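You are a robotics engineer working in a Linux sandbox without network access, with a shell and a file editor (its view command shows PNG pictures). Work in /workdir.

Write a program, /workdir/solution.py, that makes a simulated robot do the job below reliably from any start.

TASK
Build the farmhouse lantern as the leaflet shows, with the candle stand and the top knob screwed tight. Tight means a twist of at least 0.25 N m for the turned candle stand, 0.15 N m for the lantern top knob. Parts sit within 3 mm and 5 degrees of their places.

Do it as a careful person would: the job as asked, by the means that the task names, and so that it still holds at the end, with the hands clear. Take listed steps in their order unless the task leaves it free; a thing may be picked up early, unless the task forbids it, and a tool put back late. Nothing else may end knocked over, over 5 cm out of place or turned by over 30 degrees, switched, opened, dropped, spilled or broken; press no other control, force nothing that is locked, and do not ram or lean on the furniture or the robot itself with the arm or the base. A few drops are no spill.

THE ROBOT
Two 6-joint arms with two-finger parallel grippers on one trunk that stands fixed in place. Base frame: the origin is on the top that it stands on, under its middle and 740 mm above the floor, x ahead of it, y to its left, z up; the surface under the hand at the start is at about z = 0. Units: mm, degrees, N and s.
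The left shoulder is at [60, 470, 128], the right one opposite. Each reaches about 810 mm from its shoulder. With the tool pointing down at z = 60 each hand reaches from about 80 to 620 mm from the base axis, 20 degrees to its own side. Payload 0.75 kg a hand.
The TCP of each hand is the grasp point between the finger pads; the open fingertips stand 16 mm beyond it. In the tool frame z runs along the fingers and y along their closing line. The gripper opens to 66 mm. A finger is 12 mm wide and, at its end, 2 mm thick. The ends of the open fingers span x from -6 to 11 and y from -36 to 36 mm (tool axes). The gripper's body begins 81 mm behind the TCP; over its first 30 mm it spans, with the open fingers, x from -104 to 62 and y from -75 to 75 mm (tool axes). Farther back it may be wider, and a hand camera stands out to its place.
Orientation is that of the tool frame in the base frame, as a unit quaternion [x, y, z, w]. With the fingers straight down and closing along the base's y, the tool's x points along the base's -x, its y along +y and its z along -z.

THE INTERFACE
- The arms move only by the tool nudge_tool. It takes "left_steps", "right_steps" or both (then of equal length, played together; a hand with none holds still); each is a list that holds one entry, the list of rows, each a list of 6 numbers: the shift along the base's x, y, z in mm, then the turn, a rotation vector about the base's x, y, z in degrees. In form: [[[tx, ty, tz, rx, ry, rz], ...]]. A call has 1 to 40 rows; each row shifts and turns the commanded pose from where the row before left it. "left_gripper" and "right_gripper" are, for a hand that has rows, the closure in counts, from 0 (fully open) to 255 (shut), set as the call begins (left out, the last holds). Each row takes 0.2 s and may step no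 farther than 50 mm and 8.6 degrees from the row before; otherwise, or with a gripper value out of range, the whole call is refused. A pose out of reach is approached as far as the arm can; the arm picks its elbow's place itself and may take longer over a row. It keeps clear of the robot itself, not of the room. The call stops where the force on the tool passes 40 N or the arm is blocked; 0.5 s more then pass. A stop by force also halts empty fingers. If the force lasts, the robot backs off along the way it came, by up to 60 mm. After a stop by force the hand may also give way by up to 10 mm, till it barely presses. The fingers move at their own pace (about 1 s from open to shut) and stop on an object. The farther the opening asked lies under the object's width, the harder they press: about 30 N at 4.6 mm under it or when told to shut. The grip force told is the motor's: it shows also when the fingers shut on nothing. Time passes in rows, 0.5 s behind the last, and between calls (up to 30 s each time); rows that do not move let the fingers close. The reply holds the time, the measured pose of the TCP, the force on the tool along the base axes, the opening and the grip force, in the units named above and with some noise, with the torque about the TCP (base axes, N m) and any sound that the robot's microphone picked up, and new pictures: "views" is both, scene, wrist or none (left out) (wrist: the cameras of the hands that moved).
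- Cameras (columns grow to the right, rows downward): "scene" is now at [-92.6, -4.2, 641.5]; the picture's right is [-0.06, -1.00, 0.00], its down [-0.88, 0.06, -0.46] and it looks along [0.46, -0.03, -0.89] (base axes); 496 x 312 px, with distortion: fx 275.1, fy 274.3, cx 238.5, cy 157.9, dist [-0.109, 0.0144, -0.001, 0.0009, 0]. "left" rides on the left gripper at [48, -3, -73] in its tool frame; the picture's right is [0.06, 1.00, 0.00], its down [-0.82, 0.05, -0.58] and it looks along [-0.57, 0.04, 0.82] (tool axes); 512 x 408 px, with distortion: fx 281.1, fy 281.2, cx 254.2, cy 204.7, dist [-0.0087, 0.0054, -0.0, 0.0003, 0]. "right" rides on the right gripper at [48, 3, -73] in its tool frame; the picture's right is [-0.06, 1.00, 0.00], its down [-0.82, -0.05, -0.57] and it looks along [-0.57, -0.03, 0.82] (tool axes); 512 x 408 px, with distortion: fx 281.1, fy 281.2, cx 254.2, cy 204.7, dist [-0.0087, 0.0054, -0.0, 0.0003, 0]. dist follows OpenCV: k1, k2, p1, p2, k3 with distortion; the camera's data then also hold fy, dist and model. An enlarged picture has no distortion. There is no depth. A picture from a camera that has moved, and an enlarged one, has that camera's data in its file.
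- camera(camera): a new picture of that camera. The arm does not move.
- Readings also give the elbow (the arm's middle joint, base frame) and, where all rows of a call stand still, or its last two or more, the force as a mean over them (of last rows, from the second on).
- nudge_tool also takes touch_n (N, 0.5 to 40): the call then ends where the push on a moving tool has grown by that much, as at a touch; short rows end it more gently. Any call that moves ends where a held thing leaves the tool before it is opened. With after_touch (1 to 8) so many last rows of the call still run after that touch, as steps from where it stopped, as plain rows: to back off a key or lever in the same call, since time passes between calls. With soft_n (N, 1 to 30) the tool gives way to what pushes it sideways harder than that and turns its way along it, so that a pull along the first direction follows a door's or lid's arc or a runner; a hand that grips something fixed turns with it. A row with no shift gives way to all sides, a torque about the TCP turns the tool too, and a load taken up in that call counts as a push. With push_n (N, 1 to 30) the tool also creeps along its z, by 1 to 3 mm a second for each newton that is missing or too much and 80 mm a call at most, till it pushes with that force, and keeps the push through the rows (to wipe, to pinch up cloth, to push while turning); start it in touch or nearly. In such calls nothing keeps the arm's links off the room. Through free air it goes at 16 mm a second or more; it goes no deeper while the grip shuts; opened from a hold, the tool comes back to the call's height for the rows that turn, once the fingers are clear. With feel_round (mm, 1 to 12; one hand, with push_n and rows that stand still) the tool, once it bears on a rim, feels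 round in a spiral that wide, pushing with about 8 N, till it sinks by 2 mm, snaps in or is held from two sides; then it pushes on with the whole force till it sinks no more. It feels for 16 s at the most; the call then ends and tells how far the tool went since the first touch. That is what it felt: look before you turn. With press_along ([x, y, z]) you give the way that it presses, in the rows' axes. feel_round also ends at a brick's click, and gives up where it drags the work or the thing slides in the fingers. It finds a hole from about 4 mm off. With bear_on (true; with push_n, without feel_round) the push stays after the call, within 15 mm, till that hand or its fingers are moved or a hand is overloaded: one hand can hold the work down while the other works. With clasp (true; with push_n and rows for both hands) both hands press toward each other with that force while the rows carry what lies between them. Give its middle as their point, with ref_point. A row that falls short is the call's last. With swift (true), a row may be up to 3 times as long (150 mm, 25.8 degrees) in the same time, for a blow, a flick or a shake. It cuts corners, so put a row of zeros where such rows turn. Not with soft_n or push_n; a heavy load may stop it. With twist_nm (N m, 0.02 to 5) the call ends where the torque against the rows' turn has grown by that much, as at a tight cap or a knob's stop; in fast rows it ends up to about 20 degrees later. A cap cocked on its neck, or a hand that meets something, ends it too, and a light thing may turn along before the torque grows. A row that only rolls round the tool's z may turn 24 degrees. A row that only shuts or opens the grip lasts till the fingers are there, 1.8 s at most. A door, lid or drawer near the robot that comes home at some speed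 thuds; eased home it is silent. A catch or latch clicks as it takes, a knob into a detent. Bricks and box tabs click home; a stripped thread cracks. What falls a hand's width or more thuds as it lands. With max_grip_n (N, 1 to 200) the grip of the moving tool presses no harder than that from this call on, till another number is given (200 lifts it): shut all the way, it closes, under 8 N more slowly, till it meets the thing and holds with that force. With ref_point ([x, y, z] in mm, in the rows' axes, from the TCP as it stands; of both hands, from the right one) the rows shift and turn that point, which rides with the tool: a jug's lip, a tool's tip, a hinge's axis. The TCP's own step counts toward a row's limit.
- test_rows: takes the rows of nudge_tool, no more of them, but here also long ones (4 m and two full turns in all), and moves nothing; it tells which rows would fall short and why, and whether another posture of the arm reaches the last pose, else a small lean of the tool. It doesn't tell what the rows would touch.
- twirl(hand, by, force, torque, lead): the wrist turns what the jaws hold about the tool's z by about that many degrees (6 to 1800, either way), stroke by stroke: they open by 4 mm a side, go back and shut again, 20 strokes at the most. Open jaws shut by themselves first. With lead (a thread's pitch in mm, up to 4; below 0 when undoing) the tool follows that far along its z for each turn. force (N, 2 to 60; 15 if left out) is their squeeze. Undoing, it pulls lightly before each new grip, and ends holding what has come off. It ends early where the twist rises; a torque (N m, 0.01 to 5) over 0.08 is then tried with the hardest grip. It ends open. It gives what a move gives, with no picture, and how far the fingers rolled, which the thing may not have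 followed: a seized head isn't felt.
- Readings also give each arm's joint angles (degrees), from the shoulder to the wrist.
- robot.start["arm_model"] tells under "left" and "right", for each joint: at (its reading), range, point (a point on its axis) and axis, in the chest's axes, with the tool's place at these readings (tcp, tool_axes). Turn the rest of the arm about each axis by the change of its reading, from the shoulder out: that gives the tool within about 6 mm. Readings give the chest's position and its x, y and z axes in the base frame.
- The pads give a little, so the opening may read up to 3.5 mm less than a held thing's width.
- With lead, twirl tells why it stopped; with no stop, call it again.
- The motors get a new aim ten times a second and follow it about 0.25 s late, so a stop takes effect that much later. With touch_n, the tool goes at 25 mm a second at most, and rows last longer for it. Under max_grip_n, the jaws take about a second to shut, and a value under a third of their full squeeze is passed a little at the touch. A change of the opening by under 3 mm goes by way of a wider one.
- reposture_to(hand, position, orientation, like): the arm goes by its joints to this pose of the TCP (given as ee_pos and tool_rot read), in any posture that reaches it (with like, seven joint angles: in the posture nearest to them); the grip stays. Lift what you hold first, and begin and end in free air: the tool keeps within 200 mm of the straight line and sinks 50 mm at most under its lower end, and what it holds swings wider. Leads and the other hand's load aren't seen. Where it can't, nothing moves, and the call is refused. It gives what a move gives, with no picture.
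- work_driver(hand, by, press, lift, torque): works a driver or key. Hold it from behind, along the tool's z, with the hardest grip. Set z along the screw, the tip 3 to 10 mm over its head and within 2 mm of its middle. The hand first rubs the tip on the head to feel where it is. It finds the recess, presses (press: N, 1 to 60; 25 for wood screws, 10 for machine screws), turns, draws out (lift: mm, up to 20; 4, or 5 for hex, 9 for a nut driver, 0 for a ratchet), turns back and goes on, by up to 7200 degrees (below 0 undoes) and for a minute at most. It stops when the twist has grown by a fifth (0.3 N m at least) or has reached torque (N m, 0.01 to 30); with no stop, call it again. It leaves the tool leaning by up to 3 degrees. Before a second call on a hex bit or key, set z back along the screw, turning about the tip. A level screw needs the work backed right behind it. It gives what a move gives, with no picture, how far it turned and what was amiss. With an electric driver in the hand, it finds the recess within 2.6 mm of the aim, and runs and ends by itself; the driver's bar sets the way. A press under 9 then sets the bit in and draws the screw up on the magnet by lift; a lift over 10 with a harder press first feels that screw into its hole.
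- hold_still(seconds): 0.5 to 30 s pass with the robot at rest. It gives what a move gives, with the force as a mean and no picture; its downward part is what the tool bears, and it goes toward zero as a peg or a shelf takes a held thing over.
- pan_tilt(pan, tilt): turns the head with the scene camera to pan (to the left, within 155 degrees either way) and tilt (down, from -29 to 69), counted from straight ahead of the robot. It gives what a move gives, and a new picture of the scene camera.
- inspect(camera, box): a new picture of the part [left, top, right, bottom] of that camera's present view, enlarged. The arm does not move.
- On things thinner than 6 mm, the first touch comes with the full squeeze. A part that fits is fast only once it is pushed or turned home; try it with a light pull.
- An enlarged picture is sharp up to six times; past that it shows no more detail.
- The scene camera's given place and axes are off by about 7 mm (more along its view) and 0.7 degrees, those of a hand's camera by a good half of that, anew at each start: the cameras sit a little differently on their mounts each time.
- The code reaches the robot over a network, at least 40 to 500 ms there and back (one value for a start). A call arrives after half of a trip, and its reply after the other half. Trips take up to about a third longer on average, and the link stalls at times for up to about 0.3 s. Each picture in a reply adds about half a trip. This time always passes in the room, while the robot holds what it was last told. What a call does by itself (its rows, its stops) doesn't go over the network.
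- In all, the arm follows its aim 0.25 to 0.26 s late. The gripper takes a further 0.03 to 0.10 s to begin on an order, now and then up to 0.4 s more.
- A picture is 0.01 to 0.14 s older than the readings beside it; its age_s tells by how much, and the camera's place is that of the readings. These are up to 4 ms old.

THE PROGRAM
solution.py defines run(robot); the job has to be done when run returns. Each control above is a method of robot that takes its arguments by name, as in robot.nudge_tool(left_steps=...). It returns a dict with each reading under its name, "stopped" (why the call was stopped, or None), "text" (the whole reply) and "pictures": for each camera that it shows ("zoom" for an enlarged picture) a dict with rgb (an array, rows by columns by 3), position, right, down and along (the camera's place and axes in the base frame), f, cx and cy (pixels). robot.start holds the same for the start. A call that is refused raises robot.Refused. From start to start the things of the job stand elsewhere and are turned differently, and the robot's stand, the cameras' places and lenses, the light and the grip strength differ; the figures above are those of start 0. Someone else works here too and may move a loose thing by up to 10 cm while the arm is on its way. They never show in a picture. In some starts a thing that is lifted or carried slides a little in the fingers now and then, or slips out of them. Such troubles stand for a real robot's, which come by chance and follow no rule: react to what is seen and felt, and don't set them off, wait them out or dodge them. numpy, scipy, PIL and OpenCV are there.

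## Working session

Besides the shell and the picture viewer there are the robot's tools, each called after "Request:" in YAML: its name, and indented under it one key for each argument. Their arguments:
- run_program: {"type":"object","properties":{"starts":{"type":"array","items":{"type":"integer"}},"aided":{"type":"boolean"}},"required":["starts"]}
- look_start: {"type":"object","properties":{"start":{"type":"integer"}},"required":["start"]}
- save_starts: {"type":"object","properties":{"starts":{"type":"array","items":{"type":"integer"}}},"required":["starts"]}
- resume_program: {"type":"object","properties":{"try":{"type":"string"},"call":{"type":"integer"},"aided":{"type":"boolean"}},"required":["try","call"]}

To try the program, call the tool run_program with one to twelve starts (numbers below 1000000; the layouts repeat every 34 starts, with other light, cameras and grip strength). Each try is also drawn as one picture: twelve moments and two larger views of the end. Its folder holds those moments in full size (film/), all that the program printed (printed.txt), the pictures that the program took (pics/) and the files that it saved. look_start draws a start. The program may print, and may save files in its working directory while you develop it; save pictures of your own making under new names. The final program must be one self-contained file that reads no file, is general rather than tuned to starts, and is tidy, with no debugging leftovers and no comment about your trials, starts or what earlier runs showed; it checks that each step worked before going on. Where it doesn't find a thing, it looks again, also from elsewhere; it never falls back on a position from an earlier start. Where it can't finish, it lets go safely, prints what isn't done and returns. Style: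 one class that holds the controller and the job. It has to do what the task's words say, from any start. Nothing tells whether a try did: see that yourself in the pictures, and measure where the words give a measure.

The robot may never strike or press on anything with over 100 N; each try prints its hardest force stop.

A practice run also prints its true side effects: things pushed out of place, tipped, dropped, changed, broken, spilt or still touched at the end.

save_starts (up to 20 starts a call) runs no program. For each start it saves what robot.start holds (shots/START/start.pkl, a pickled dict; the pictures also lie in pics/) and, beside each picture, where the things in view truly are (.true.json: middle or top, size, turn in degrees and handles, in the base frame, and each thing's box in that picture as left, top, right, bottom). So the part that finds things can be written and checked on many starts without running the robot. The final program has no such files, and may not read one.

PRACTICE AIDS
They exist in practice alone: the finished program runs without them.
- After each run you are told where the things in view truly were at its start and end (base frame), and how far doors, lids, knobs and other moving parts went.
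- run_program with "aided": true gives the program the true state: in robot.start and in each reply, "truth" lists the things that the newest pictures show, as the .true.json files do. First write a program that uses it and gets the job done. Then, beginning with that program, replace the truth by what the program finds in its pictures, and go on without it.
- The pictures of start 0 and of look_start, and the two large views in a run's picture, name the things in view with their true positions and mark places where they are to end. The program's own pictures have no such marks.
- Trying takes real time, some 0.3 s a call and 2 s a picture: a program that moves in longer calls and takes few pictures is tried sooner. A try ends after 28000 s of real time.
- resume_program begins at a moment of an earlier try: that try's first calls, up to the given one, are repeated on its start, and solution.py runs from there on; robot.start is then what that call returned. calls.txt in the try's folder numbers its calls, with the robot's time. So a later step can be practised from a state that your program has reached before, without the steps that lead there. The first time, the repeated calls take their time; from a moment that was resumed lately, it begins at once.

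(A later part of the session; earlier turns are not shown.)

```bash
cd /workdir; cat src/f_steps.py; cat build.py; grep -n "def sink" -A40 src/*.py | head -80
```

```text
    # ------------------------------------------------------------ picking up

    def pick_plan(self, arm, body):
        """The cost of each grasp on the body, and the opening to come with.

        Where there is no more room, it is a narrow one, and the fingers may graze what lies beside the body."""
        hands = body.pose @ grasps(body.name, on_edge(body))[0]
        for opening, least in ((opening_for(body, 9), 1), (opening_for(body, 3.5), -2.5)):
            costs = self.costs(arm, [hands, backed(hands, 30), backed(hands, STANDOFF)], opening, least,
                               close=[body] + self.built, ground=self.ground(body.middle))
            if np.isfinite(costs).any():
                break
        return costs + arm.strain(arm.joints_for(shifted(hands, 30 * UP))) / 2, opening

    def pick_costs(self, arm, body):
        costs, opening = self.pick_plan(arm, body)
        return costs + 2 * (opening < opening_for(body, 9))

    def put_costs(self, arm, body, seat, hands, pivots=()):
        """The cost of each grasp at a seat; also with the part pivoted between the pads by the given angles.

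        The crown should not be hidden from the scene camera. Once it is held, it may be let go a little high."""
        hands = shifted(seat @ hands, LEEWAY * (body is arm.load) * UP)
        stages = [hands @ frame(PAD, rot_y(angle)) @ frame(-PAD) for angle in pivots]
        stages += [hands, backed(hands, 40), shifted(hands, (PARTS[body.name].clear + 12) * UP)]
        costs = self.costs(arm, stages, opening_for(body, 5), close=self.built, without=[body], ground=0)
        if len(self.ribs) == 4:
            sight = seat[:3, 3] + np.outer(range(10, 150, 15), unit(self.scene.place - seat[:3, 3]))
            gaps = hand_shape(PARTS[body.name].width).distance(apply(inverse(hands), sight).reshape(-1, 3))
            costs += np.clip(1 - gaps.reshape(costs.shape + (-1,)).min(axis=-1) / 4, 0, 1.5)
        return costs

    def best_carry(self, body, seats):
        """The cheapest way to take a body to one of the seats: cost, arm, grasp and seat."""
        best = (np.inf, None, None, None)
        hands, drawbacks = grasps(body.name)
        for arm in self.arms:
            picks = self.pick_costs(arm, body)
            kinds = np.flatnonzero(np.isfinite(picks).any(axis=0))
            for seat in seats if len(kinds) else ():
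                puts = self.put_costs(arm, body, seat.pose, hands[:, kinds], (-5, 5) if body.name == "rib" else ())
                costs = (picks.min(axis=0) + drawbacks)[kinds] + 1.5 * puts.min(axis=0)
                kind = kinds[costs.argmin()]
                if costs.min() < best[0]:
                    best = (costs.min(), arm, hands[picks[:, kind].argmin(), kind], seat)
        return best

    def sight_part(self, arm, body, reach, earlier=()):
        """Measures a part from the hand that is about to take it, with any earlier views of it. Returns the view."""
        view, before = self.picture_of(arm.camera, [body], reach + 4), body.pose
        body.pivot = body.shape.middle
        outlines = self.fit_anew([(view, body)], {body: [reach, reach, 2.5, 0.5, 0.5, 4]}, reach=reach, tries=4)
        if outlines[0].support < (0.42 if on_edge(body) else 0.55) or outlines[0].strength < 0.04:
            body.pose = before
            if body in self.loose:
                self.doubt(body)
            raise Mishap(f"the {body.name} is not where it was")
        view.camera = Node(arm.name, arm.camera.pose)
        if earlier:
            self.fit([(each, body) for each in (view, *earlier)], {body: [2, 2, 2, 0.5, 0.5, 2]}, widths=(1, 0.6, 0.35))
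        return view

    def sight_load(self, arm, slips=SLIPS):
        """Looks how the part sits in the fingers, and tells whether it has slipped. Only a clearly better match counts."""
        body, held, scene, fits = arm.load, arm.load.local, Node("scene", self.scene.pose), []
        views = [self.picture_of(arm.camera, [body], 10), self.picture_of(scene, [body], 25)]
        slipped = promising(views, body, [body.nudged(slip) for slip in slips], self.screens, 2, 4)
        for pose, spread, favour in [(held, STEADY, 1.2)] + [(pose, IN_HAND, 1) for pose in (held, *slipped)]:
            body.local, scene.local = pose, self.scene.pose
            outlines = self.fit_anew([(view, body) for view in views], {body: spread, scene: LOCAL_SPREAD}, reach=3, tries=2)
            fits.append((favour * match(outlines), body.local))
        body.local = max(fits, key=lambda item: item[0])[1]
        return np.linalg.norm(body.drift(held) / [9, 9, 9, 15, 15, 15]) > 1

    def clasp(self, arm, body, grasp):
        self.settle(arm, body.pose @ grasp, 1.5)
        self.grip(arm, 0)
        if not -6 < arm.opening - opening_for(body, 0) < 3:
            raise Mishap(f"the fingers did not get hold of the {body.name}")

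    def hold(self, arm, body, grasp):
        """Notes a part as the hand's load. The pads have centred it and turned it flat to themselves."""
        body.attach(arm.hand)
        along = unit(grasp[2, :3] * [1, 0, 1])
        body.pivot, body.axes = apply(grasp, PAD), np.c_[np.cross([0, 1, 0], along), [0, 1, 0], along]
        drift, body.local = body.drift(inverse(grasp)), inverse(grasp)
        body.nudge(drift * [1, 0, 1, 0, 1, 0])
        self.forget(body)
        self.loose.append(body)
        arm.load = body

    def pick(self, arm, body, grasp):
        """Takes hold of a loose part, if the grasp still suits it when it is seen from close by."""
        arm.bias, reckoned = np.zeros(6), body.middle
        self.travel(arm, arm.joints_for(backed(body.pose @ grasp, STANDOFF)), self.pick_plan(arm, body)[1])
        view = self.sight_part(arm, body, 20)
        hands = shifted(body.pose @ grasp, np.outer([0, 1], reckoned - body.middle) * [1, 1, 0])
        room = {"close": self.bodies, "without": [body], "ground": self.ground(body.middle) - 3}
        if self.gaps(arm, arm.joints_for(hands), arm.opening, **room).max() < -20:
            raise Mishap(f"the {body.name} lies otherwise than it seemed")
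        self.settle(arm, backed(body.pose @ grasp, 24), 2.5)
        self.sight_part(arm, body, 4, [view])
        self.clasp(arm, body, grasp)
        arm.source = body.pose
        self.hold(arm, body, grasp)

    def lift(self, arm):
        self.retreat(arm, 70 * UP)
        if self.sight_load(arm):
            raise Mishap(f"the {arm.load.name} has slid in the fingers")

    # ------------------------------------------------------------ putting in place

    def seats(self, name):
        """The places where a part may go next, each riding on what carries it."""
        part = PARTS[name]
        if name != "rib":
            return [Node(name, frame(part.seat * UP), parent=self.part(part.support))]
        seats = [Node(name, pose @ frame([MORTISE_RADIUS, 0, part.seat]), parent=self.floor)
                 for pose in turned(range(0, 360, 90))]
        return [seat for seat in seats if all(np.linalg.norm(seat.place - rib.place) > 30 for rib in self.ribs)]

    def observe(self, arm, body, spread):
        """Measures the hand and a part against what has been built, with the hand's camera and the scene camera.

        Each look begins with everything as it ought to be, so that no error is carried on. Returns the part's outlines."""
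        others = [other for other in self.built if other is not body]
        for other in others[1:]:
            other.local = other.rest
        arm.bias = np.zeros(6)
        arm.hand.pose, high = arm.pose_at(arm.joints), self.part("block")
        near = self.picture_of(arm.camera, [body], 8)
        wide = self.picture_of(arm.camera, [high] if high else [self.floor] + self.ribs, 20 if high else 6)
        scene = Node("scene", self.scene.pose)
        far = self.picture(scene, np.vstack([apply(body.pose, body.shape.corners), body.place - 40 * UP]), 25)
        free = {arm.hand: HAND_SPREAD, scene: LOCAL_SPREAD}
        free.update({other: WOBBLE[other.name] for other in others if other.name in WOBBLE})
        expected = {node: node.local for node in (*free, body)}
        plain = [other for other in others if other.name not in ("dish", "chimney", "ring")]
        self.fit([(view, other) for view in (wide, far) for other in plain], free, widths=(4, 2.5, 1.2))
        arm.hand.axes = axes_along(body.middle - arm.camera.place)
        self.fit_anew([(near, body), (far, body)], {body: spread, arm.hand: [0.2, 0.2, 2, FIXED, FIXED, FIXED]}, reach=3)
        arm.hand.axes = np.eye(3)
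        outlines = self.fit([(view, other) for other in others + [body] for view in (near, wide, far)],
                            {**free, body: spread}, widths=(1.5, 0.8, 0.4), expected=expected)
        arm.bias = step_between(expected[arm.hand], arm.hand.pose)
        return outlines[-3:]

    def holding(self, arm, seat, height, offset=(0, 0)):
        """The hand's pose that has its load that high over a seat."""
        return seat.pose @ frame([*offset, height]) @ inverse(arm.load.local)

    def hover(self, arm, seat, height, within, offset=(0, 0)):
        self.settle(arm, self.holding(arm, seat, height, offset), within, arm.load.local[:3, 3])

    def height_over(self, arm, seat):
        """Looks how high the load is over its seat. A slip along its axis is noted; a lean is left to its guide.

        The bead does not slip down, though it looks so when it rolls between the pads."""
        before = arm.load.local
        self.sight_load(arm, np.outer([-6, 6], np.eye(6)[2]))
        slip = apply(inverse(before), arm.load.local[:3, 3])[2]
        arm.load.local = before @ frame((max(slip, 0) if arm.load.name == "bead" else slip) * UP)
        return seat.locate(arm.load)[2]

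    def lower(self, arm, seat, height, speed, offset):
        """Lowers the load toward that height over its seat, and tells the height that it has reached."""
        self.glide(arm, self.holding(arm, seat, height, offset), speed, pressing=True, touch_n=20)
        return self.height_over(arm, seat)

    def wiggle(self, arm, seat, height, offset):
        """Turns the load to and fro while it is aimed at that height, so that it slides down a chamfer."""
        poses = seat.pose @ frame([*offset, height], rot_z(4 * np.sin(np.arange(1, 17) * np.pi / 4)))
        self.drive({arm: arm.joints_for(poses @ inverse(arm.load.local))}, pressing=True)
        return self.height_over(arm, seat)

    def sink(self, arm, seat, height, enough, speed, offset):
        """Lowers the load, with a wiggle where it stays higher than enough, and tells the height that it has reached."""
        reached = self.lower(arm, seat, height, speed, offset)
        return reached if reached < enough else self.wiggle(arm, seat, height - 2, offset)

    def approach(self, arm, seat):
        """Brings the load over its seat, turned as suits the arm best; anew if it has slipped or the lantern has moved."""
        body, part = arm.load, PARTS[arm.load.name]
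        turns = symmetries(body.name)
        arm.bias = np.zeros(6)
        for _ in range(4):
            costs = self.put_costs(arm, body, seat.pose, turns @ inverse(body.local))
            if not np.isfinite(costs).any():
                break
            seat.local = seat.local @ turns[costs.argmin()]
            goals = arm.joints_for(np.array([self.holding(arm, seat, part.clear + rise) for rise in (30, 21, 12)]))
            self.travel(arm, goals[np.isfinite(arm.strain(goals)).argmax()])
            if not self.sight_load(arm) and self.look_at_floor() < 6:
                self.observe(arm, body, IN_HAND)
                if part.clear > part.entry:
                    self.hover(arm, seat, part.clear + 7, 2.0)
                    self.observe(arm, body, IN_HAND)
                    self.hover(arm, seat, part.clear + 5, 1.5)
                    if self.glide(arm, self.holding(arm, seat, part.entry + 7), 0.15, touch_n=20):
                        raise Mishap(f"something is in the way of the {body.name}")
                return
        raise Mishap(f"the {body.name} cannot be put in place as it is held")

    def push_home(self, arm, seat, offset=(0, 0)):
        """Takes the load down its guide, and tells the height that it has reached."""
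        rest = resting_height(arm.load.name)
        return self.sink(arm, seat, rest - 5, rest + 2, 0.15, offset)

    def caught(self, arm):
        """Pulls lightly at the knob, and tells whether the roof comes along, as it does once the thread has caught."""
        roof, spread, start = self.part("roof"), [0.5, 0.5, 5, 1, 1, FIXED], arm.pose_at(arm.aim)
        before = self.glimpse(roof, spread)[2]
        self.glide(arm, shifted(arm.hand.pose, 7 * UP), 0.3)
        if self.glimpse(roof, spread)[2][2, 3] < before[2, 3] + 3:
            return False
        self.glide(arm, start, 0.06, pressing=True, touch_n=20)
        return True

    def enter(self, arm, seat):
        """Takes the load into its guide and down to where it rests. Where it sticks, it is eased and aimed anew.

        The hand's camera sees distance worst, so later tries aim nearer and farther."""
        body, part = arm.load, PARTS[arm.load.name]
        rest, height = resting_height(body.name), part.entry
        deep_enough = rest + 1.7 if body.name in SCREWS else min(part.entry / 2, 12)
        for attempt, farther in enumerate((0, 0, 1.5, -1.5, 3, -3)):
            self.hover(arm, seat, height + 5, 2.0)
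            if attempt:
                self.look_at_floor()
            self.observe(arm, body, IN_HAND)
            if not np.isfinite(self.put_costs(arm, body, seat.pose, inverse(body.local)[None])[0]):
                raise Mishap(f"the {body.name} has turned too far in the fingers")
            offset = -farther * unit(seat.locate(arm.camera)[:2])
            self.hover(arm, seat, height + 3, 1.0, offset)
            inside = height + 1 - 0.6 * part.probe
            height = self.sink(arm, seat, max(height - part.probe, rest - 5), inside, 0.06, offset)
            if height < inside:
                height = self.push_home(arm, seat, offset)
            elif body.name == "bead":
                self.retreat(arm, 25 * UP)
                raise Mishap("the bead has met the tip of the rod and may have rolled in the fingers")
            if height > deep_enough or body.name == "knob":
                self.observe(arm, body, IN_HAND)
                height = min(seat.locate(body)[2], part.entry)
            if height < deep_enough and np.hypot(*seat.locate(body)[:2]) < (2.3 if body.name == "knob" else 6):
                return
            if body.name == "knob" and self.caught(arm):
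                return
            height = part.entry if height < deep_enough else height
            self.glide(arm, self.holding(arm, seat, height + 5, offset), 0.3)
        raise Mishap(f"the {body.name} does not go in")

    def release(self, arm, body, distance=40):
        arm.load = None
        self.grip(arm, opening_for(body, 5))
< truncated lines 257-299 >
        """Whether the body is in the guide of that seat."""
        *across, height = seat.locate(body)
        return np.hypot(*across) < 4 and -15 < height < PARTS[body.name].entry - 2

    def put(self, arm, seat):
        """Puts the part that the hand has taken hold of in its place. It may be in its guide already."""
        if self.guided(arm.load, seat):
            turns = seat.pose @ symmetries(arm.load.name)
            seat.pose = turns[(turns[:, :3, 0] @ arm.load.pose[:3, 0]).argmax()]
            self.push_home(arm, seat)
        else:
            self.lift(arm)
            self.approach(arm, seat)
            self.enter(arm, seat)
        self.leave(arm, seat)

    def spots(self, body, count):
        """Free places on the table, well apart and handy for both arms, at which a part may be set down."""
        places = box(range(130, 470, 30), range(-420, 421, 30), [0])
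        room = self.room_at(places, [body])
        order = np.argsort(np.linalg.norm(places - [250, 0, 0], axis=1) - 3 * np.minimum(room - body.size, 60))
        chosen = []
        for place in places[order[room[order] > body.size + 10]]:
            if len(chosen) < count and all(np.linalg.norm(place - other) > 100 for other in chosen):
                chosen.append(place)
        poses = rests(body.name)
        return [shifted(poses[len(poses) // 2], place + self.ground(place) * UP) for place in chosen]

    def touch_down(self, arm, poses):
        """Brings the load down on the table, in the first of these poses of it that the hand can give it, and tells which."""
        body = arm.load
        for rise, pose in itertools.product((0, LEEWAY, 3 * LEEWAY), poses):
            hands = shifted(pose, rise * UP) @ symmetries(body.name) @ inverse(body.local)
            costs = self.costs(arm, [hands, backed(hands, 40), shifted(hands, 30 * UP)], opening_for(body, 5),
                               close=[body], ground=self.ground(apply(pose, body.shape.middle)) - 1.5)
            hand = hands[costs.argmin()]
            above = arm.joints_for(shifted(hand, 30 * UP))
            if np.isfinite(costs).any() and self.gaps(arm, above[None], arm.opening, True)[0] > -2:
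                break
        else:
            raise Mishap(f"the {body.name} cannot be set down")
        pose = shifted(hand @ body.local, -rise * UP)
        self.travel(arm, above)
        self.settle(arm, shifted(hand, 12 * UP), 3)
        self.glide(arm, shifted(hand, -2 * UP), 0.2, pressing=True)
        return pose

    def set_down(self, arm, poses):
        body, pose = arm.load, self.touch_down(arm, poses)
        body.attach(None)
        body.pose = pose
        self.release(arm, body)

    def lay_flat(self, rib):
        """Takes a rib that lies on edge by its flanks, leans it on the table nearby, and tips it over with a finger."""
        hands, drawbacks = grasps(rib.name, True)
        costs, arm = min(((self.pick_costs(arm, rib)[0] + drawbacks, arm) for arm in self.arms), key=lambda item: item[0].min())
        if not np.isfinite(costs).any():
            self.doubt(rib)
            raise Mishap("no hand can take the rib as it lies")
        self.pick(arm, rib, hands[0, costs.argmin()])
        axes, places = rib.pose[:3, :3], rib.middle * [1, 1, 0] + box(range(-60, 61, 30), range(-60, 61, 30), [0])
        leaning = laid(rib.name, np.array([turn(angle * unit(axes[:, 2] * [1, 1, 0])) @ axes for angle in (-58, -48, 48, 58)]))
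        poses = [shifted(pose, place + self.ground(place) * UP) for place in places for pose in leaning]
        poses.sort(key=lambda pose: 0.1 * np.linalg.norm(pose[:3, 3] - rib.place) - 30 * abs(pose[2, 1])
                   - min(self.room_at(apply(pose, rib.shape.cloud), [rib]).min(), 35))
        self.lift(arm)
        self.touch_down(arm, poses)
        height = apply(rib.pose, rib.shape.corners)[:, 2].min() - self.ground(rib.middle)
        self.glide(arm, shifted(arm.hand.pose, -(max(height, 0) + 4) * UP), 0.15, pressing=True, touch_n=20)
        arm.load = None
        self.lose(rib)
        self.grip(arm, arm.opening + 9)
        across = arm.hand.pose[:3, 1]
        self.glide(arm, shifted(arm.pose_at(arm.aim), 2 * UP - 22 * unit(across * [1, 1, 0]) * np.sign(across[2])), 0.2)
        self.retreat(arm, 60 * UP)
        self.recover()

    def best_relay(self, body):
        """The cheapest way to a place on the table from which a part is easier to put in: cost, arm, grasp and place."""
        best, own = (np.inf, None, None, None), body.pose
        for pose in self.spots(body, 7):
            cost, arm, grasp, _ = self.best_carry(body, [Node(body.name, pose)])
            if cost < best[0]:
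                body.pose = pose
                cost += self.best_turn(body)[0] if body.name == "rib" else self.best_carry(body, self.seats(body.name))[0]
                body.pose = own
                best = min(best, (cost, arm, grasp, pose), key=lambda item: item[0])
        return best

    # ------------------------------------------------------------ turning

    def swing(self, arm, axis, angle, weight, speed, shift=np.zeros(3), **options):
        """Turns the hand clockwise about an upright axis that rides on it, while it presses down with that force.

        Tells whether it was stopped, and how far it has turned."""
        shares, start = np.linspace(0, 1, int(angle / 5) + 2), arm.pose_at(arm.aim)
        path = arm.joints_for(shifted(swung(start, apply(start, axis), -angle * shares), shares[:, None] * shift))
        fine = (np.abs(np.diff(path, axis=0, prepend=path[:1])) < 25) & (path > arm.LOW - 4) & (path < arm.HIGH + 4)
        path = path[np.logical_and.accumulate(fine.all(axis=1))]
        if len(path) < 2:
            return None, 0.0
        rows = arm.paced(path, speed)
        stopped = self.drive({arm: np.vstack([rows[:1], arm.bearing(rows, weight)])}, pressing=True, **options)
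        return stopped, angle * shares[np.abs(path - arm.joints).sum(axis=1).argmin()]

    def best_stroke(self, body, wanted):
        """The arm and the grasp that can turn a screwed part farthest toward the wanted angle, and how far that is."""
        hands = frame(PARTS[body.name].grip * UP, tool(0, np.arange(0, 81, 10))) @ frame(-PAD * UP)
        hands = turned(range(0, -360, -10))[:, None] @ hands
        poses, opening = body.pose @ hands, opening_for(body, 9)
        strokes = []
        for arm in self.arms:
            starts, costs = (self.costs(arm, [poses, backed(poses, 30)], opening, close=self.built, without=ignored)
                             for ignored in ([body], self.built))
            joints = arm.joints_for(poses)
            smooth = np.abs(np.roll(joints, -1, axis=0) - joints).max(axis=2) < 22
            for limit, fewest, drawback in ((3.5, 4, 0), (9, 2, 500)):
                for first, kind in np.argwhere(starts < limit):
                    run = np.roll(costs[:, kind], -first)
                    count = np.argmin(np.r_[(run[1:] < limit) & np.roll(smooth[:, kind], -first)[:-1], False])
                    angle = min(10 * count, wanted)
                    worth = angle - 10 * (run[:int(angle / 10) + 1].mean() + starts[first, kind]) - 5 * kind
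                    if count >= fewest:
                        strokes.append((worth - drawback, arm, hands[first, kind], angle))
        if not strokes:
            raise Mishap(f"no hand can turn the {body.name}")
        return max(strokes, key=lambda stroke: stroke[0])[1:]

    def take_to_turn(self, body, wanted):
        """Takes hold of a screwed part. Returns the arm, the part's axis in the hand, and how far the hand can turn."""
        arm, grasp, angle = self.best_stroke(body, wanted)
        seated = body.local
        try:
            self.travel(arm, arm.joints_for(backed(body.pose @ grasp, 30)), opening_for(body, 9))
            self.sight_part(arm, body, 5)
            self.clasp(arm, body, grasp)
            return arm, apply(inverse(arm.hand.pose), body.place) * [1, 0, 1], angle
        finally:
            body.local = seated

    def stroke(self, body, wanted):
        """Turns a screwed part on by one stroke, and pulls it further where it resists.

        Tells how far it turned freely, and whether it then held against the twist."""
        *_, twist, weight = SCREWS[body.name]
        arm, axis, angle = self.take_to_turn(body, wanted)
        before = self.floor.pose
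        stopped, angle = self.swing(arm, axis, angle - 12, weight, 1.3 if wanted > 90 else 0.5, twist_nm=twist)
        if stopped:
            self.swing(arm, axis, 20, weight, 0.25)
        self.release(arm, body, 30)
        self.look_at_floor()
        along = -step_between(before, self.floor.pose)[5]
        return max(angle - along, 0), bool(stopped) or along > 15

    def screw(self, body):
        """Screws a part down till it has gone the thread's length and holds against the twist in stroke after stroke."""
        name, thread, seat = body.name, SCREWS[body.name], frame(PARTS[body.name].seat * UP)
        firm = 0
        while firm < (2 if self.wound[name] > 0.8 * thread.turn else 6):
            angle, held = self.stroke(body, 90 if firm else 372)
            firm = held + firm * (held and angle < 45)
            self.wound[name] += max(angle, 10)
            body.local = body.rest = shifted(seat, thread.height * max(1 - self.wound[name] / thread.turn, 0) * UP)
            if self.wound[name] > 1.6 * thread.turn:
                break
        body.local = body.rest = seat
        if not self.shows(max(self.arms, key=lambda arm: arm.away), body) or body.local[2, 3] > seat[2, 3] + 2.5:
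            self.wound[name] = 0.5 * thread.turn
            raise Mishap(f"the {name} is not screwed down")
        body.local = seat
        self.tight.append(body)

    def berth(self):
        """A free place for the lantern, close to where it first stood, that the arms reach well."""
        places = self.site + np.array([radius * level(angle) for radius in (0, 14, 27, 40) for angle in range(0, 360, 20)])
        cramped = np.maximum(118 - self.room_at(places, self.built), 0)
        return places[(np.linalg.norm(places - HANDY, axis=1) + 5 * cramped).argmin()]

    def turn_floor(self, wanted):
        """Turns the lantern clockwise by its candle stand, which that keeps tight."""
        stand = self.part("stand")
        arm, axis, angle = self.take_to_turn(stand, wanted)
        before, shift = arm.hand.pose, np.clip(self.berth() - self.floor.place, -22, 22) * min(angle / 60, 1)
        self.swing(arm, axis, angle + 7, 1.0, 0.7, shift)
        self.floor.pose = frame(apply(arm.hand.pose, axis) * [1, 1, 0],
                                rot_z(step_between(before, arm.hand.pose)[5]) @ self.floor.pose[:3, :3])
        self.release(arm, stand, 45)
        self.look_at_floor()

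    def best_turn(self, rib):
        """The cost of putting a rib in, and how far the lantern should first be turned clockwise for that."""
        own, seats, costs = self.floor.pose, self.seats("rib"), {}
        for angle in range(0, 360, 15):
            if min(costs.values(), default=np.inf) > 2.5 + angle / 90:
                self.floor.pose = swung(own, own[:3, 3], [-angle])[0]
                costs[angle] = self.best_carry(rib, seats)[0] + 2 * (angle > 0) + angle / 90
        self.floor.pose = own
        return min((cost, angle) for angle, cost in costs.items())
import sys,glob
s=''.join(open(f).read() for f in sorted(glob.glob('/workdir/src/*.py')))
if sys.argv[1]!='final':
    s+=open('/workdir/dev/harness.py').read()+'\nRESUME=%r\n'%((sys.argv[2],int(sys.argv[3])) if len(sys.argv)>2 else None,)+open('/workdir/dev/'+sys.argv[1]+'.py').read()
open('/workdir/solution.py','w').write(s); compile(s,'s','exec')
src/f_steps.py:177:    def sink(self, arm, seat, height, enough, speed, offset):
src/f_steps.py-178-        """Lowers the load, with a wiggle where it stays higher than enough, and tells the height that it has reached."""
src/f_steps.py-179-        reached = self.lower(arm, seat, height, speed, offset)
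src/f_steps.py-180-        return reached if reached < enough else self.wiggle(arm, seat, height - 2, offset)
src/f_steps.py-181-
src/f_steps.py-182-    def approach(self, arm, seat):
src/f_steps.py-183-        """Brings the load over its seat, turned as suits the arm best; anew if it has slipped or the lantern has moved."""
src/f_steps.py-184-        body, part = arm.load, PARTS[arm.load.name]
src/f_steps.py-185-        turns = symmetries(body.name)
src/f_steps.py-186-        arm.bias = np.zeros(6)
src/f_steps.py-187-        for _ in range(4):
src/f_steps.py-188-            costs = self.put_costs(arm, body, seat.pose, turns @ inverse(body.local))
src/f_steps.py-189-            if not np.isfinite(costs).any():
src/f_steps.py-190-                break
src/f_steps.py-191-            seat.local = seat.local @ turns[costs.argmin()]
src/f_steps.py-192-            goals = arm.joints_for(np.array([self.holding(arm, seat, part.clear + rise) for rise in (30, 21, 12)]))
src/f_steps.py-193-            self.travel(arm, goals[np.isfinite(arm.strain(goals)).argmax()])
src/f_steps.py-194-            if not self.sight_load(arm) and self.look_at_floor() < 6:
src/f_steps.py-195-                self.observe(arm, body, IN_HAND)
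src/f_steps.py-196-                if part.clear > part.entry:
src/f_steps.py-197-                    self.hover(arm, seat, part.clear + 7, 2.0)
src/f_steps.py-198-                    self.observe(arm, body, IN_HAND)
src/f_steps.py-199-                    self.hover(arm, seat, part.clear + 5, 1.5)
src/f_steps.py-200-                    if self.glide(arm, self.holding(arm, seat, part.entry + 7), 0.15, touch_n=20):
src/f_steps.py-201-                        raise Mishap(f"something is in the way of the {body.name}")
src/f_steps.py-202-                return
src/f_steps.py-203-        raise Mishap(f"the {body.name} cannot be put in place as it is held")
src/f_steps.py-204-
src/f_steps.py-205-    def push_home(self, arm, seat, offset=(0, 0)):
src/f_steps.py-206-        """Takes the load down its guide, and tells the height that it has reached."""
src/f_steps.py-207-        rest = resting_height(arm.load.name)
src/f_steps.py-208-        return self.sink(arm, seat, rest - 5, rest + 2, 0.15, offset)
src/f_steps.py-209-
src/f_steps.py-210-    def caught(self, arm):
src/f_steps.py-211-        """Pulls lightly at the knob, and tells whether the roof comes along, as it does once the thread has caught."""
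src/f_steps.py-212-        roof, spread, start = self.part("roof"), [0.5, 0.5, 5, 1, 1, FIXED], arm.pose_at(arm.aim)
src/f_steps.py-213-        before = self.glimpse(roof, spread)[2]
src/f_steps.py-214-        self.glide(arm, shifted(arm.hand.pose, 7 * UP), 0.3)
src/f_steps.py-215-        if self.glimpse(roof, spread)[2][2, 3] < before[2, 3] + 3:
src/f_steps.py-216-            return False
src/f_steps.py-217-        self.glide(arm, start, 0.06, pressing=True, touch_n=20)
```

```bash
cd /workdir; cat dev/toy.py | head -250
```

```text
"toy world: python3 toy.py LAYOUT SEED SLIP [devmain]; output in runs/9NN_startLAYOUT"
import os,sys,json,glob,pickle
os.environ["OMP_NUM_THREADS"]=os.environ["OPENBLAS_NUM_THREADS"]="1"
K,SEED,SLIP=int(sys.argv[1]),int(sys.argv[2]),float(sys.argv[3])
_src="".join(open(f).read() for f in sorted(glob.glob("/workdir/src/*.py")))+open('/workdir/dev/harness.py').read()+'\nRESUME=None\n'+open('/workdir/dev/%s.py'%(sys.argv[4] if len(sys.argv)>4 else 'x5')).read()
D='/workdir/runs/%d_start%d'%(900+SEED,K); os.system('rm -rf %s; mkdir -p %s'%(D,D)); os.chdir(D); open('all.py','w').write(_src)
exec(compile(_src,D+'/all.py','exec'))
cv2.setNumThreads(1); View.contrast=lambda *a:1; LYING=attitudes([0],[90],[-90])[0]
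def truepose(name,o):
    c=np.array(o['centre'])
    if name=='rib':
        R=rot_z(o['yaw']+90)@LYING; return frame(c*[1,1,0]+[0,0,12]-R@[-28.5,0,100],R)
    if name=='leaflet': return frame(c*[1,1,0]+rot_z(o['yaw']+90)@[-96,0,0],rot_z(o['yaw']+90))
    return frame([c[0],c[1],o['foot_top_z'][0]],rot_z(o['yaw']+(90 if name=='tray' else 0)))
@functools.lru_cache(None)
def faces(sh):
    Q=[]
    if isinstance(sh,Lathe):
        a=np.linspace(0,2*np.pi,37); P=np.array([np.c_[r*np.cos(a),r*np.sin(a),0*a+z] for r,z in sh.profile])
        for i in range(len(P)):
            j=(i+1)%len(P)
            if sh.profile[i,0]+sh.profile[j,0]>0:
                for k in range(36):
                    m=a[k]+np.pi/36; nr,nz=sh.normals[i]; Q.append((np.array([P[i,k],P[i,k+1],P[j,k+1],P[j,k]]),[nr*np.cos(m),nr*np.sin(m),nz]))
        return np.array([q for q,n in Q]),np.array([n for q,n in Q])
    for p in sh.pieces[:len(sh.hulls)]:
        h=ConvexHull(p)
        for t,e in zip(h.simplices,h.equations): Q.append((p[t[[0,1,2,2]]],e[:3]))
    q,n=np.array([q for q,n in Q]),np.array([n for q,n in Q])
    for t in sh.turned: q,n=np.vstack([q,faces(t)[0]]),np.vstack([n,faces(t)[1]])
    return q,n
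def colour(name):
    if name in TINTS: a,b,l=np.array(TINTS[name][:3])+[.25,.25,np.log(105)]; return np.exp(np.array([a,0,-b])-(a-b)/3+l)
    return {'floor':np.exp(np.array([.25,0,-.25]))*105,'tray':np.array([60,70,90.]),'leaflet':np.array([230,230,230.])}.get(name,np.array([25,25,25.]))
class Toy:
    class Refused(Exception): pass
    def __init__(s):
        s.start=st=pickle.load(open(f'/workdir/shots/{K}/start.pkl','rb')); s.rng=np.random.default_rng(SEED); T={}; s.t=0
        for f in glob.glob(f'/workdir/shots/{K}/pics/*.true.json'):
            J=json.load(open(f)); J=J if isinstance(J,list) else J.get('things',J)
            for o in J: T[(o['name'],round(o['centre'][1]/20))]=o
        s.B=[Node(_NAMES[o['name']],truepose(_NAMES[o['name']],o),SHAPES[_NAMES[o['name']]]) for o in T.values()]
        s.floor=s.get('floor'); s.arms=[Arm(n,st) for n in('left','right')]; s.wound=collections.Counter(); s.turning=None
        for a in s.arms: a.errors=a.errors+s.rng.normal(size=15)*Arm.ERROR_SPREAD*np.r_[[.6]*6,[.3]*6,0,0,0]; a.cmd=a.links(a.joints)[2]; a.held=None; s.setarm(a)
        s.scene=Node('scene',camera_pose(st['pictures']['scene']))
        print('missing in layout',[n for n in PARTS if sum(b.name==n for b in s.B)<STEPS.count(n)])
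    def get(s,n): return next((b for b in s.B if b.name==n),None)
    def setarm(s,a,play=True):
        j=a.reading_for(a.cmd)
        if np.isfinite(j).all(): a.joints=np.clip(a.joints,j-a.PLAY,j+a.PLAY) if play else j
        a.hand.pose=a.pose_at(a.joints); a.hand.shape=hand_shape(round(a.opening))
    def seat(s,b):
        P=PARTS[b.name]; sup=s.get(P.support)
        if sup is None or (sup is not s.floor and sup.parent is None): return None
        S=[sup.pose@frame(P.seat*UP)] if b.name!='rib' else sup.pose@turned([0,90,180,270])@frame([74,0,P.seat])
        for p in S:
            o=inverse(p)@b.pose
            if np.hypot(*o[:2,3])<5.5 and o[2,3]<P.entry+1 and lean_of(o)<10: return sup,p,o
    def rest(s,b): return SCREWS[b.name].height*(1-s.wound[b.name]/SCREWS[b.name].turn) if b.name in SCREWS else 0
    def letgo(s,a,fall=False):
        b,a.held=a.held,None
        if s.turning: s.turning=None; return
        st=s.seat(b)
        if st: b.attach(st[0]); b.pose=st[1]@frame(s.rest(b)*UP,rot_z(np.round(heading_of(st[2][:3,0])/90)*90)); return
        m=b.middle; b.attach(None)
        if fall:
            R=(rests,falls)[s.rng.integers(2)](b.name); p=R[s.rng.integers(len(R))]
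            for i in range(99):
                q=m*[1,1,0]+s.rng.normal(size=3)*[1,1,0]*(25+2*i); b.pose=shifted(p,q)
                g=4*any((np.abs(apply(inverse(t.pose),q)[:2])<[150,130]).all() for t in s.B if t.name=='tray'); b.pose=shifted(b.pose,g*UP); c=apply(b.pose,b.shape.cloud)
                if all(o.shape.distance(apply(inverse(o.pose),c)).min()>3 for o in s.B if o is not b): break
            TAP.say('   TOY dropped',b.name,b.middle,lean_of(b.pose))
        else:
            p=min(np.concatenate([turned(range(0,360,2))@r for r in (rests(b.name)[0],*falls(b.name)[:2])]),key=lambda p:np.abs(p[:3,:3]-b.pose[:3,:3]).sum())
            g=4*any((np.abs(apply(inverse(t.pose),m)[:2])<[150,130]).all() for t in s.B if t.name=='tray'); b.pose=shifted(p,m*[1,1,0]+g*UP); TAP.say('   TOY set',b.name,m,b.middle,lean_of(b.pose))
    def reply(s,stopped=None,pics={}):
        r={'stopped':stopped,'text':stopped or '','time_s':s.t,'pictures':pics}
        for a in s.arms:
            n=a.name; r.update({n+'_joint angles':np.insert(a.joints*[-a.side,1,1,-a.side,1,-a.side],2,0),n+'_ee_pos':a.links(a.joints)[2][:3,3],n+'_grip_width':a.opening,n+'_gripper_force':0,n+'_contact_force':[0,0,0],n+'_torque':[0,0,0]})
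        inv={v:k for k,v in _NAMES.items()}
        r['truth']=[{'name':inv[b.name],'centre':apply(b.pose,(b.shape.corners.min(0)+b.shape.corners.max(0))/2).round().tolist(),'yaw':round(heading_of(b.pose[:3,0])),'tilt':round(lean_of(b.pose))} for b in s.B]
        return r
    def nudge_tool(s,twist_nm=None,touch_n=None,**k):
        stopped=None
        for a in s.arms:
            if a.name+'_steps' not in k: continue
            rows=np.array(k[a.name+'_steps'][0]); assert 0<len(rows)<=40 and np.isfinite(rows).all()
            if 0: pass
            if np.linalg.norm(rows[:,:3],axis=1).max()>50 or np.linalg.norm(rows[:,3:],axis=1).max()>8.6: raise s.Refused('long row')
            g=k.get(a.name+'_gripper')
            if g is not None:
                w=(255-g)*66/255
                if a.held and w>a.opening: s.letgo(a)
                if not a.held:
                    if g==255:
                        line=apply(a.hand.pose,PAD+np.linspace(-.5,.5,67)[:,None]*[0,a.opening,0]); c=[((b.shape.distance(apply(inverse(b.pose),line))<1.5)*(1+np.abs(np.arange(67)-33))).max() for b in s.B if b.name in PARTS]
                        if max(c):
                            b=a.held=[b for b in s.B if b.name in PARTS][np.argmax(c)]; w=PARTS[b.name].width-1.5
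                            if b.name in SCREWS and b.parent: s.turning=b
                            else: b.attach(a.hand)
                    a.opening=w
            for row in rows:
                before=a.hand.pose; a.cmd=stepped(a.cmd,row); s.setarm(a); b=a.held
                if b and s.turning:
                    d=-step_between(before,a.hand.pose)[5]; free=min(d,SCREWS[b.name].turn-s.wound[b.name]); s.wound[b.name]+=free
                    b.local=frame((PARTS[b.name].seat+s.rest(b))*UP)
                    if d>free+.5:
                        if twist_nm: stopped='the twist grew'; break
                        s.floor.pose=s.floor.pose@frame(rotation=rot_z(free-d))
                        if b.name=='stand': s.floor.pose=frame(apply(a.hand.pose@inverse(before),s.floor.place)*[1,1,0],s.floor.pose[:3,:3])
                elif b:
                    st=s.seat(b)
                    if st and st[2][2,3]<s.rest(b):
                        keep=a.cmd; a.cmd=shifted(a.links(a.joints)[2],(s.rest(b)-st[2][2,3])*UP); s.setarm(a,False); a.cmd=keep
                    elif s.rng.random()<SLIP*np.linalg.norm(row[:3])/500: s.letgo(a,True); a.opening=0; stopped='the held thing left the tool'; break
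                P=apply(a.hand.pose,a.hand.shape.cloud)
                for o in s.B:
                    if o is not a.held and np.linalg.norm(o.middle-a.hand.place)<o.size+250:
                        d=o.shape.distance(apply(inverse(o.pose),P)).min()
                        if d<-4.2 and s.t>getattr(s,'last',0): s.last=s.t; TAP.say('   TOY HIT',a.name,o.name,round(d,1))
            if stopped: a.cmd=a.links(a.joints)[2]
        s.t+=.5+.2*len(rows)
        return s.reply(stopped)
    def pan_tilt(s,pan,tilt):
        s.scene.pose=frame([-86.8,0,647],rot_z(pan)@rot_y(tilt)@np.array([[0,0,1],[-1,0,0],[0,-1,0.]])); p=s.scene.pose
        return s.reply(None,{'scene':{**s.start['pictures']['scene'],'position':p[:3,3]+[3,-2,6],'right':p[:3,0],'down':p[:3,1],'along':p[:3,2]}})
    def inspect(s,camera,box):
        w=s.start['pictures'][camera]; cam=s.scene if camera=='scene' else s.arms[camera=='right'].camera; H,W=w['rgb'].shape[:2]; s.t+=.4
        c=cv2.undistortPoints(np.array(box,float).reshape(2,1,2),lens(w['f'],w['cx'],w['cy']),np.array(w['dist'],float)).reshape(2,2)
        f=W/(c[1,0]-c[0,0]); cx,cy=-c[0]*f; im=np.full((2*H,2*W,3),(120,125,120),np.uint8); E=inverse(cam.pose); items=[]
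        for b in s.B+[a.hand for a in s.arms]:
            M=E@b.pose; m=apply(M,b.shape.middle)
            if m[2]>b.size+20 and (np.abs(m[:2]/m[2]*f+[cx-W/2,cy-H/2])>[W/2,H/2]+b.size*1.6*f/(m[2]-b.size)).any(): continue
            if getattr(b.shape,'clear',0):
                p,t,v=b.shape.edges(apply(inverse(b.pose),cam.place)); q=apply(M,np.stack([p[v]-2*t[v],p[v]+2*t[v]],1)); ok=q[...,2].min(1)>15; q=q[ok]
                items+=[(d,px,(200,205,205)) for d,px in zip(np.linalg.norm(q.mean(1),axis=1),q[...,:2]/q[...,2:]*f)]; continue
            q,n=faces(b.shape); sh=.62+.38*(n@b.pose[:3,:3].T)@unit([-.45,.3,.85]); q=apply(M,q); n=n@M[:3,:3].T; ok=((q[:,0]*n).sum(1)<0)&(q[...,2].min(1)>8)
            if b.name=='rib' and s.seat(b): ok&=apply(cam.pose,q)[...,2].max(1)>34
            d=np.linalg.norm(q.mean(1),axis=1)+{'leaflet':3000,'tray':2000}.get(b.name,0)+(1000*(np.arange(len(q))<28) if b.name=='floor' else 0)
            items+=list(zip(d[ok],q[ok][...,:2]/q[ok][...,2:]*f,np.clip(sh[ok,None]*colour(b.name),0,255).tolist()))
            if b.name=='floor':
                q=apply(M,b.shape.lines[24:40,0].reshape(4,4,3)); items+=[(900,x[:,:2]/x[:,2:]*f,(30,22,15)) for x in q if x[:,2].min()>10]
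        for d,px,col in sorted(items,key=lambda i:-i[0]):
            px=np.clip((px+[cx+.25,cy+.25])*32,-1e6,1e6).astype(np.int32)
            cv2.fillConvexPoly(im,px,col,8,4) if len(px)>2 else cv2.polylines(im,[px],False,col,2,8,4)
        im=cv2.resize(im,(W,H),interpolation=cv2.INTER_AREA)
        return {'stopped':None,'text':'','pictures':{'zoom':{'rgb':im,'f':f,'cx':cx,'cy':cy}}}
LanternBuilder.calibrate_cameras=lambda s:None
W=Toy(); run(W)
print('world:',' '.join('%s:%s'%(b.name,'in' if b.parent else 'OUT') for b in W.B if b.name in PARTS),dict(W.wound),'t %.0f cpu %.0f'%(W.t,time.process_time()))
```

```bash
cd /workdir; sed -e 's/^W=Toy(); run(W)/_sink=LanternBuilder.sink; _n=[0]\ndef _s(s,arm,*a):\n    if arm.load.name=="bead" and not _n[0]:\n        _n[0]=1; TAP.say("   TOY bead sticks"); return PARTS["bead"].entry\n    return _sink(s,arm,*a)\nLanternBuilder.sink=_s\nW=Toy(); run(W)/' dev/toy.py > dev/toy2.py; tail -9 dev/toy2.py | cut -c1-150; (timeout 540 python3 dev/toy2.py 3 1 0 > /tmp/toyb.txt 2>&1 &) ; (timeout 540 python3 dev/toy2.py 8 2 0 > /tmp/toyc.txt 2>&1 &) ; sed -n 250,302p src/f_steps.py; cat src/g_*.py | head -260; ls runs | tail -30 | tr '\n' ' '
```

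```text
LanternBuilder.calibrate_cameras=lambda s:None
_sink=LanternBuilder.sink; _n=[0]
def _s(s,arm,*a):
    if arm.load.name=="bead" and not _n[0]:
        _n[0]=1; TAP.say("   TOY bead sticks"); return PARTS["bead"].entry
    return _sink(s,arm,*a)
LanternBuilder.sink=_s
W=Toy(); run(W)
print('world:',' '.join('%s:%s'%(b.name,'in' if b.parent else 'OUT') for b in W.B if b.name in PARTS),dict(W.wound),'t %.0f cpu %.0f'%(W.t,time.proces
            height = part.entry if height < deep_enough else height
            self.glide(arm, self.holding(arm, seat, height + 5, offset), 0.3)
        raise Mishap(f"the {body.name} does not go in")

    def release(self, arm, body, distance=40):
        arm.load = None
        self.grip(arm, opening_for(body, 5))
        self.retreat(arm, -distance * arm.hand.pose[:3, 2])

    def shows(self, arm, body):
        """Measures a part that is thought to be in the lantern, and tells whether it is there at all."""
        before = body.local
        outlines = self.observe(arm, body, [0.2, 0.2, 2, 1, 1, 1] if body.name == "rib" else [1, 1, 2, 2, 2, 1])
        if clarity(outlines) > (0.07 if body.shape.rough else 0.1):
            return True
        body.local = before
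        return False

    def seated(self, body, seat, leeway=2.3):
        """Whether a part is down on its seat. The rod keeps the bead upright, whose lean hardly shows."""
        upright = body.name == "bead" or lean_of(inverse(seat.pose) @ body.pose) < 4
        return upright and seat.locate(body)[2] < resting_height(body.name) + leeway

    def install(self, body, seat, height=0.0):
        """Notes a part as resting on its seat, or as that high over it if that is higher."""
        body.attach(seat.parent)
        body.rest, body.pivot = shifted(seat.local, resting_height(body.name) * UP), 10 * UP
        body.local = shifted(seat.local, max(height, resting_height(body.name)) * UP)
        self.forget(body)
        self.built.append(body)

    def leave(self, arm, seat):
        """Lets go of the load in its place. Where it stays high, the hand takes it again and works it down."""
        body, grasp = arm.load, inverse(arm.load.local)
        for leeway in (2.3, 3.0, 4.0):
            if not arm.load:
                self.clasp(arm, body, grasp)
                self.hold(arm, body, grasp)
                self.wiggle(arm, seat, resting_height(body.name) - 10, (0, 0))
            self.install(body, seat, seat.locate(body)[2] / 2)
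            self.release(arm, body)
            if not self.shows(arm, body):
                break
            if self.seated(body, seat, leeway):
                body.local = body.rest
                return
        self.lose(body)
        raise Mishap(f"the {body.name} does not sit in its place")

    def guided(self, body, seat):
        """Whether the body is in the guide of that seat."""
        *across, height = seat.locate(body)
        return np.hypot(*across) < 4 and -15 < height < PARTS[body.name].entry - 2
    # ------------------------------------------------------------ checking and recovering

    def clear_hands(self):
        """Sets down what a hand holds, unless that is in its guide, and takes both arms out of the way."""
        for arm in self.arms:
            body = arm.load
            if body and any(self.guided(body, seat) for seat in self.seats(body.name)):
                self.lose(body)
                self.release(arm, body)
            elif body:
                if self.gaps(arm, arm.joints[None], arm.opening, True)[0] < 15:
                    self.retreat(arm, (PARTS[body.name].clear + 15) * UP)
                self.sight_load(arm)
                self.set_down(arm, [arm.source] * (self.ground(arm.source[:3, 3]) < FLOOR_TOP) + self.spots(body, 9))
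            elif arm.away and self.gaps(arm, arm.joints[None], arm.opening)[0] < 15:
                self.grip(arm, min(arm.opening + 12, 66))
                self.retreat(arm, -40 * arm.hand.pose[:3, 2])
        for arm in self.arms:
            if arm.away:
                self.travel(arm, arm.home)

    def glimpse(self, body, spread):
        """How clearly the scene camera shows a part at its place, how many points of its outline, and its pose."""
        view, known = self.picture_of(self.scene, [body], 10 + 2 * spread[2]), body.local
        outlines = self.fit_anew([(view, body)], {body: spread}, tries=10, scatter=spread)
        result, body.local = (clarity(outlines), len(outlines[0].points), body.local), known
        return result

    def disturbed(self):
        """Whether the scene camera shows an empty place where a loose part should be."""
        for body in self.loose:
            clear, count, _ = self.glimpse(body, [3, 3, FIXED, FIXED, FIXED, 3])
            if clear < 0.25 * SURE[body.name] and count > 90:
                return True
        return False

    def examine(self, body):
        """Tells from close looks with the hands' cameras whether a part is in the lantern."""
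        for arm in self.nearest_arms(body.middle):
            there = False
            for joints in varied(self.viewpoints(arm, body.middle, (15, 30, 45), (body.size + 130, body.size + 170)), 2):
                arm.bias = np.zeros(6)
                self.travel(arm, joints, 66)
                if there := self.shows(arm, body):
                    break
            self.travel(arm, arm.home)
            if there:
                return True
        return False

    def review(self):
        """Checks that the parts which could have come out of the lantern again are still in their places."""
        self.look_at_floor()
        for body in self.built[:0:-1]:
            if self.part(KEEPERS[body.name]) or self.glimpse(body, [0.7, 0.7, 1, 0.7, 0.7, 0.7])[0] > 0.11:
                continue
            if not self.examine(body):
                self.lose(body)

    def search_seats(self, name):
        """Looks whether a part that was lost near the lantern has come to rest in its guide."""
        for seat in self.seats(name):
            if self.missing(name) and np.linalg.norm((self.lost.get(name, UP) - self.floor.place)[:2]) < 110:
                body = Node(name, seat.pose, SHAPES[name])
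                self.install(body, seat)
                clear, count, body.local = self.glimpse(body, [0.7, 0.7, PARTS[name].entry / 3, 1, 1, 1])
                if (clear < 0.02 and count > 100) or not self.examine(body):
                    self.forget(body)
                elif not self.seated(body, seat):
                    self.forget(body)
                    body.attach(None)
                    self.loose.append(body)

    def recover(self):
        """Frees the hands, and finds out anew where everything is."""
        self.clear_hands()
        self.review()
        self.search_seats(self.undone()[0])
        self.resurvey()
        self.scout()

    # ------------------------------------------------------------ the job as a whole

    def undone(self):
        """The steps of the leaflet that are still to do, in their order."""
        done = collections.Counter(body.name for body in self.built if body.name not in SCREWS or body in self.tight)
        return [name for index, name in enumerate(STEPS) if done[name] < STEPS[:index + 1].count(name)]

    def work_on(self, name):
        """Takes a step of the leaflet, or prepares it."""
        if name in SCREWS and self.part(name):
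            return self.screw(self.part(name))
        bodies = [body for body in self.loose if body.name == name]
        if not bodies:
            raise Mishap(f"the {name} was not found")
        bodies.sort(key=lambda body: np.linalg.norm(body.middle - self.floor.place))
        costs = np.array([min(self.pick_costs(arm, body).min() for arm in self.arms) for body in bodies])
        body = bodies[np.argmax(costs <= costs.min() + 2)]
        if on_edge(body):
            return self.lay_flat(body)
        self.look_at_floor()
        cost, angle = self.best_turn(body) if name == "rib" else (np.inf, 0)
        if angle and cost < AWKWARD + 4:
            return self.turn_floor(angle)
        carry = self.best_carry(body, self.seats(name))
        cost, arm, grasp, pose = self.best_relay(body) if carry[0] > AWKWARD else carry
        if cost + 4 < carry[0]:
            self.pick(arm, body, grasp)
            self.lift(arm)
            return self.set_down(arm, [pose])
        cost, arm, grasp, seat = carry
        if arm is None:
            self.doubt(body)
            raise Mishap(f"no hand can take the {name} to its place")
        self.pick(arm, body, grasp)
        return self.put(arm, seat)

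    def assemble(self):
        """Works through the leaflet. A step that goes wrong is tried again, in another way where there is one."""
        rounds, mishap = collections.Counter(), None
        while steps := self.undone():
            rounds[len(steps)] += 1
            if rounds[len(steps)] > 12:
                raise mishap or Mishap(f"no headway is made with the {steps[0]}")
            try:
                if mishap or self.disturbed():
                    self.recover()
                    mishap = None
                for name in self.undone()[:1]:
                    self.work_on(name)
                if len(self.undone()) < len(steps):
                    self.setbacks, self.ghosts = [], []
                if not self.undone():
                    self.clear_hands()
                    self.review()
            except Mishap as trouble:
                mishap = trouble
                self.setbacks += [arm.hand.pose for arm in self.arms if arm.away]

    def prepare(self):
        """Surveys the table and calibrates the cameras and the arms; where that fails, with the head turned otherwise."""
        for pan, tilt in ((0, 58), (6, 54), (-6, 62)):
            try:
                self.survey(pan, tilt)
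                self.calibrate_cameras()
                self.calibrate_arms()
                return self.scout()
            except Mishap as trouble:
                mishap = trouble
                self.clear_hands()
        raise mishap

    def build(self):
        try:
            self.prepare()
            self.assemble()
        except Mishap as mishap:
            print(f"Giving up: {mishap}. Not done: {', '.join(self.undone())}.")
        with contextlib.suppress(Mishap):
            self.clear_hands()


def run(robot):
    LanternBuilder(robot).build()
030_start76 031_start53 031_start75 032_start24 032_start25 032_start26 032_start27 032_start28 032_start29 032_start30 032_start31 032_start32 032_start33 033_start102 033_start103 033_start104 033_start105 033_start106 033_start107 033_start108 033_start109 033_start110 033_start111 900_start4 901_start3 901_start5 901_start7 902_start3 902_start9 903_start7 
```

```bash
cd /workdir; ls runs/032_start25; grep -n -i "bead" runs/032_start25/trace.txt | head -30 | cut -c1-170; for d in runs/03[0-2]_start* runs/02[5-9]_start*; do [ -f $d/trace.txt ] && echo "$d $(awk '/work_on.*bead|enter.*bead/{f=1} f{print}' $d/trace.txt | grep -c 'xxxx')" >/dev/null; done; cat dev/x5.py | head -60
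```

```text
calls.txt
ck_0097.pkl
ck_0141.pkl
ck_0209.pkl
ck_0245.pkl
ck_0289.pkl
ck_0326.pkl
ck_0383.pkl
ck_0433.pkl
ck_0482.pkl
ck_0517.pkl
ck_0556.pkl
ck_0605.pkl
ck_0641.pkl
ck_0690.pkl
ck_0866.pkl
film
film.png
log.pkl
ov
pics
printed.txt
solution.py
st
trace.txt
13:  14     6s search . bead -> (0.30,bead) [0 calls 1.1s] [ 298.5 -194.9   14. ] lean 0 | 
14:  14     6s survey 0 58 ->  [14 calls 22.6s] rib[353. 351.  12.]/90 rib[344. 445.  12.]/90 rib[341. 397.  12.]/90 rib[332. 491.  12.]/90 stan[ 493. -328.   31.]/0 roof
48:  57   177s scout ->  [0 calls 0.0s] rib[353. 351.  12.]/90 rib[344. 445.  12.]/90 rib[341. 397.  12.]/90 rib[332. 491.  12.]/90 stan[ 493. -328.   31.]/0 roof[ 370. -
559: 606  1404s best_carry bead (bead) -> (3.28,left,[-1.9  3.2 19.4],bead) [0 calls 0.4s] 
562: 610  1428s sight_part left bead 20 -> . [1 calls 0.2s] moved [-2.5 -1.6 -0.1 -0.1  0.1 -0. ] l:bea 0.92/96 like 0.42
564: 612  1431s sight_part left bead 4 (.) -> . [1 calls 0.3s] moved [ 0.2  0.2  0.2  0.2  0.2 -0. ] l:bea 0.99/92 like 0.37
567: 614  1436s pick left bead [-1.9  3.2 19.4] ->  [8 calls 2.9s] 
572: 624  1447s observe left bead (3,0.40,3,2,5,0.01) ->  [3 calls 1.1s] agree 0.91 clar 0.34 bias [ 0.8 -0.6 -0.2 -0.  -0.   0. ] body [-0.1 -0.   0.  -0.2  0.3 -0. ]
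576: 628  1456s observe left bead (3,0.40,3,2,5,0.01) ->  [3 calls 1.5s] agree 0.92 clar 0.33 bias [ 0.1 -0.4 -0.5  0.2 -0.6 -0. ] body [ 0.8  0.1 -0.3 -0.2 -0.6  0. ]
581: 633  1465s lower left bead 24 0.06 -> 24.99 [3 calls 0.9s] xy [1.  0.2] F [ 4.4 -4.   2.6] 
583: 636  1470s lower left bead -5.00 0.15 -> 0.48 [3 calls 1.1s] xy [-0.5 -0.3] F [ 2.6 -2.9  5.5] 
585: 641  1476s observe left bead (1,1,2,2,2,1) ->  [3 calls 1.6s] agree 0.86 clar 0.21 bias [ 0.2 -0.1  0.3  0.1 -0.5 -0.2] body [ 0.4 -0.5  0.1 -0.6 -0.8 -0. ]
588: 641  1476s shows left bead -> True [3 calls 1.7s] 
589: 641  1476s seated bead bead 2.30 -> True [0 calls 0.0s] [-0.5  0.6  0.4] lean 1.0
590: 641  1476s put left bead ->  [27 calls 10.4s] 
591: 641  1476s work_on bead ->  [36 calls 14.2s] 
592: 641  1476s ==== CHECKPOINT bead real 2434s cpu 327s
def main(b):
    b.build(); print('undone',b.undone())
```

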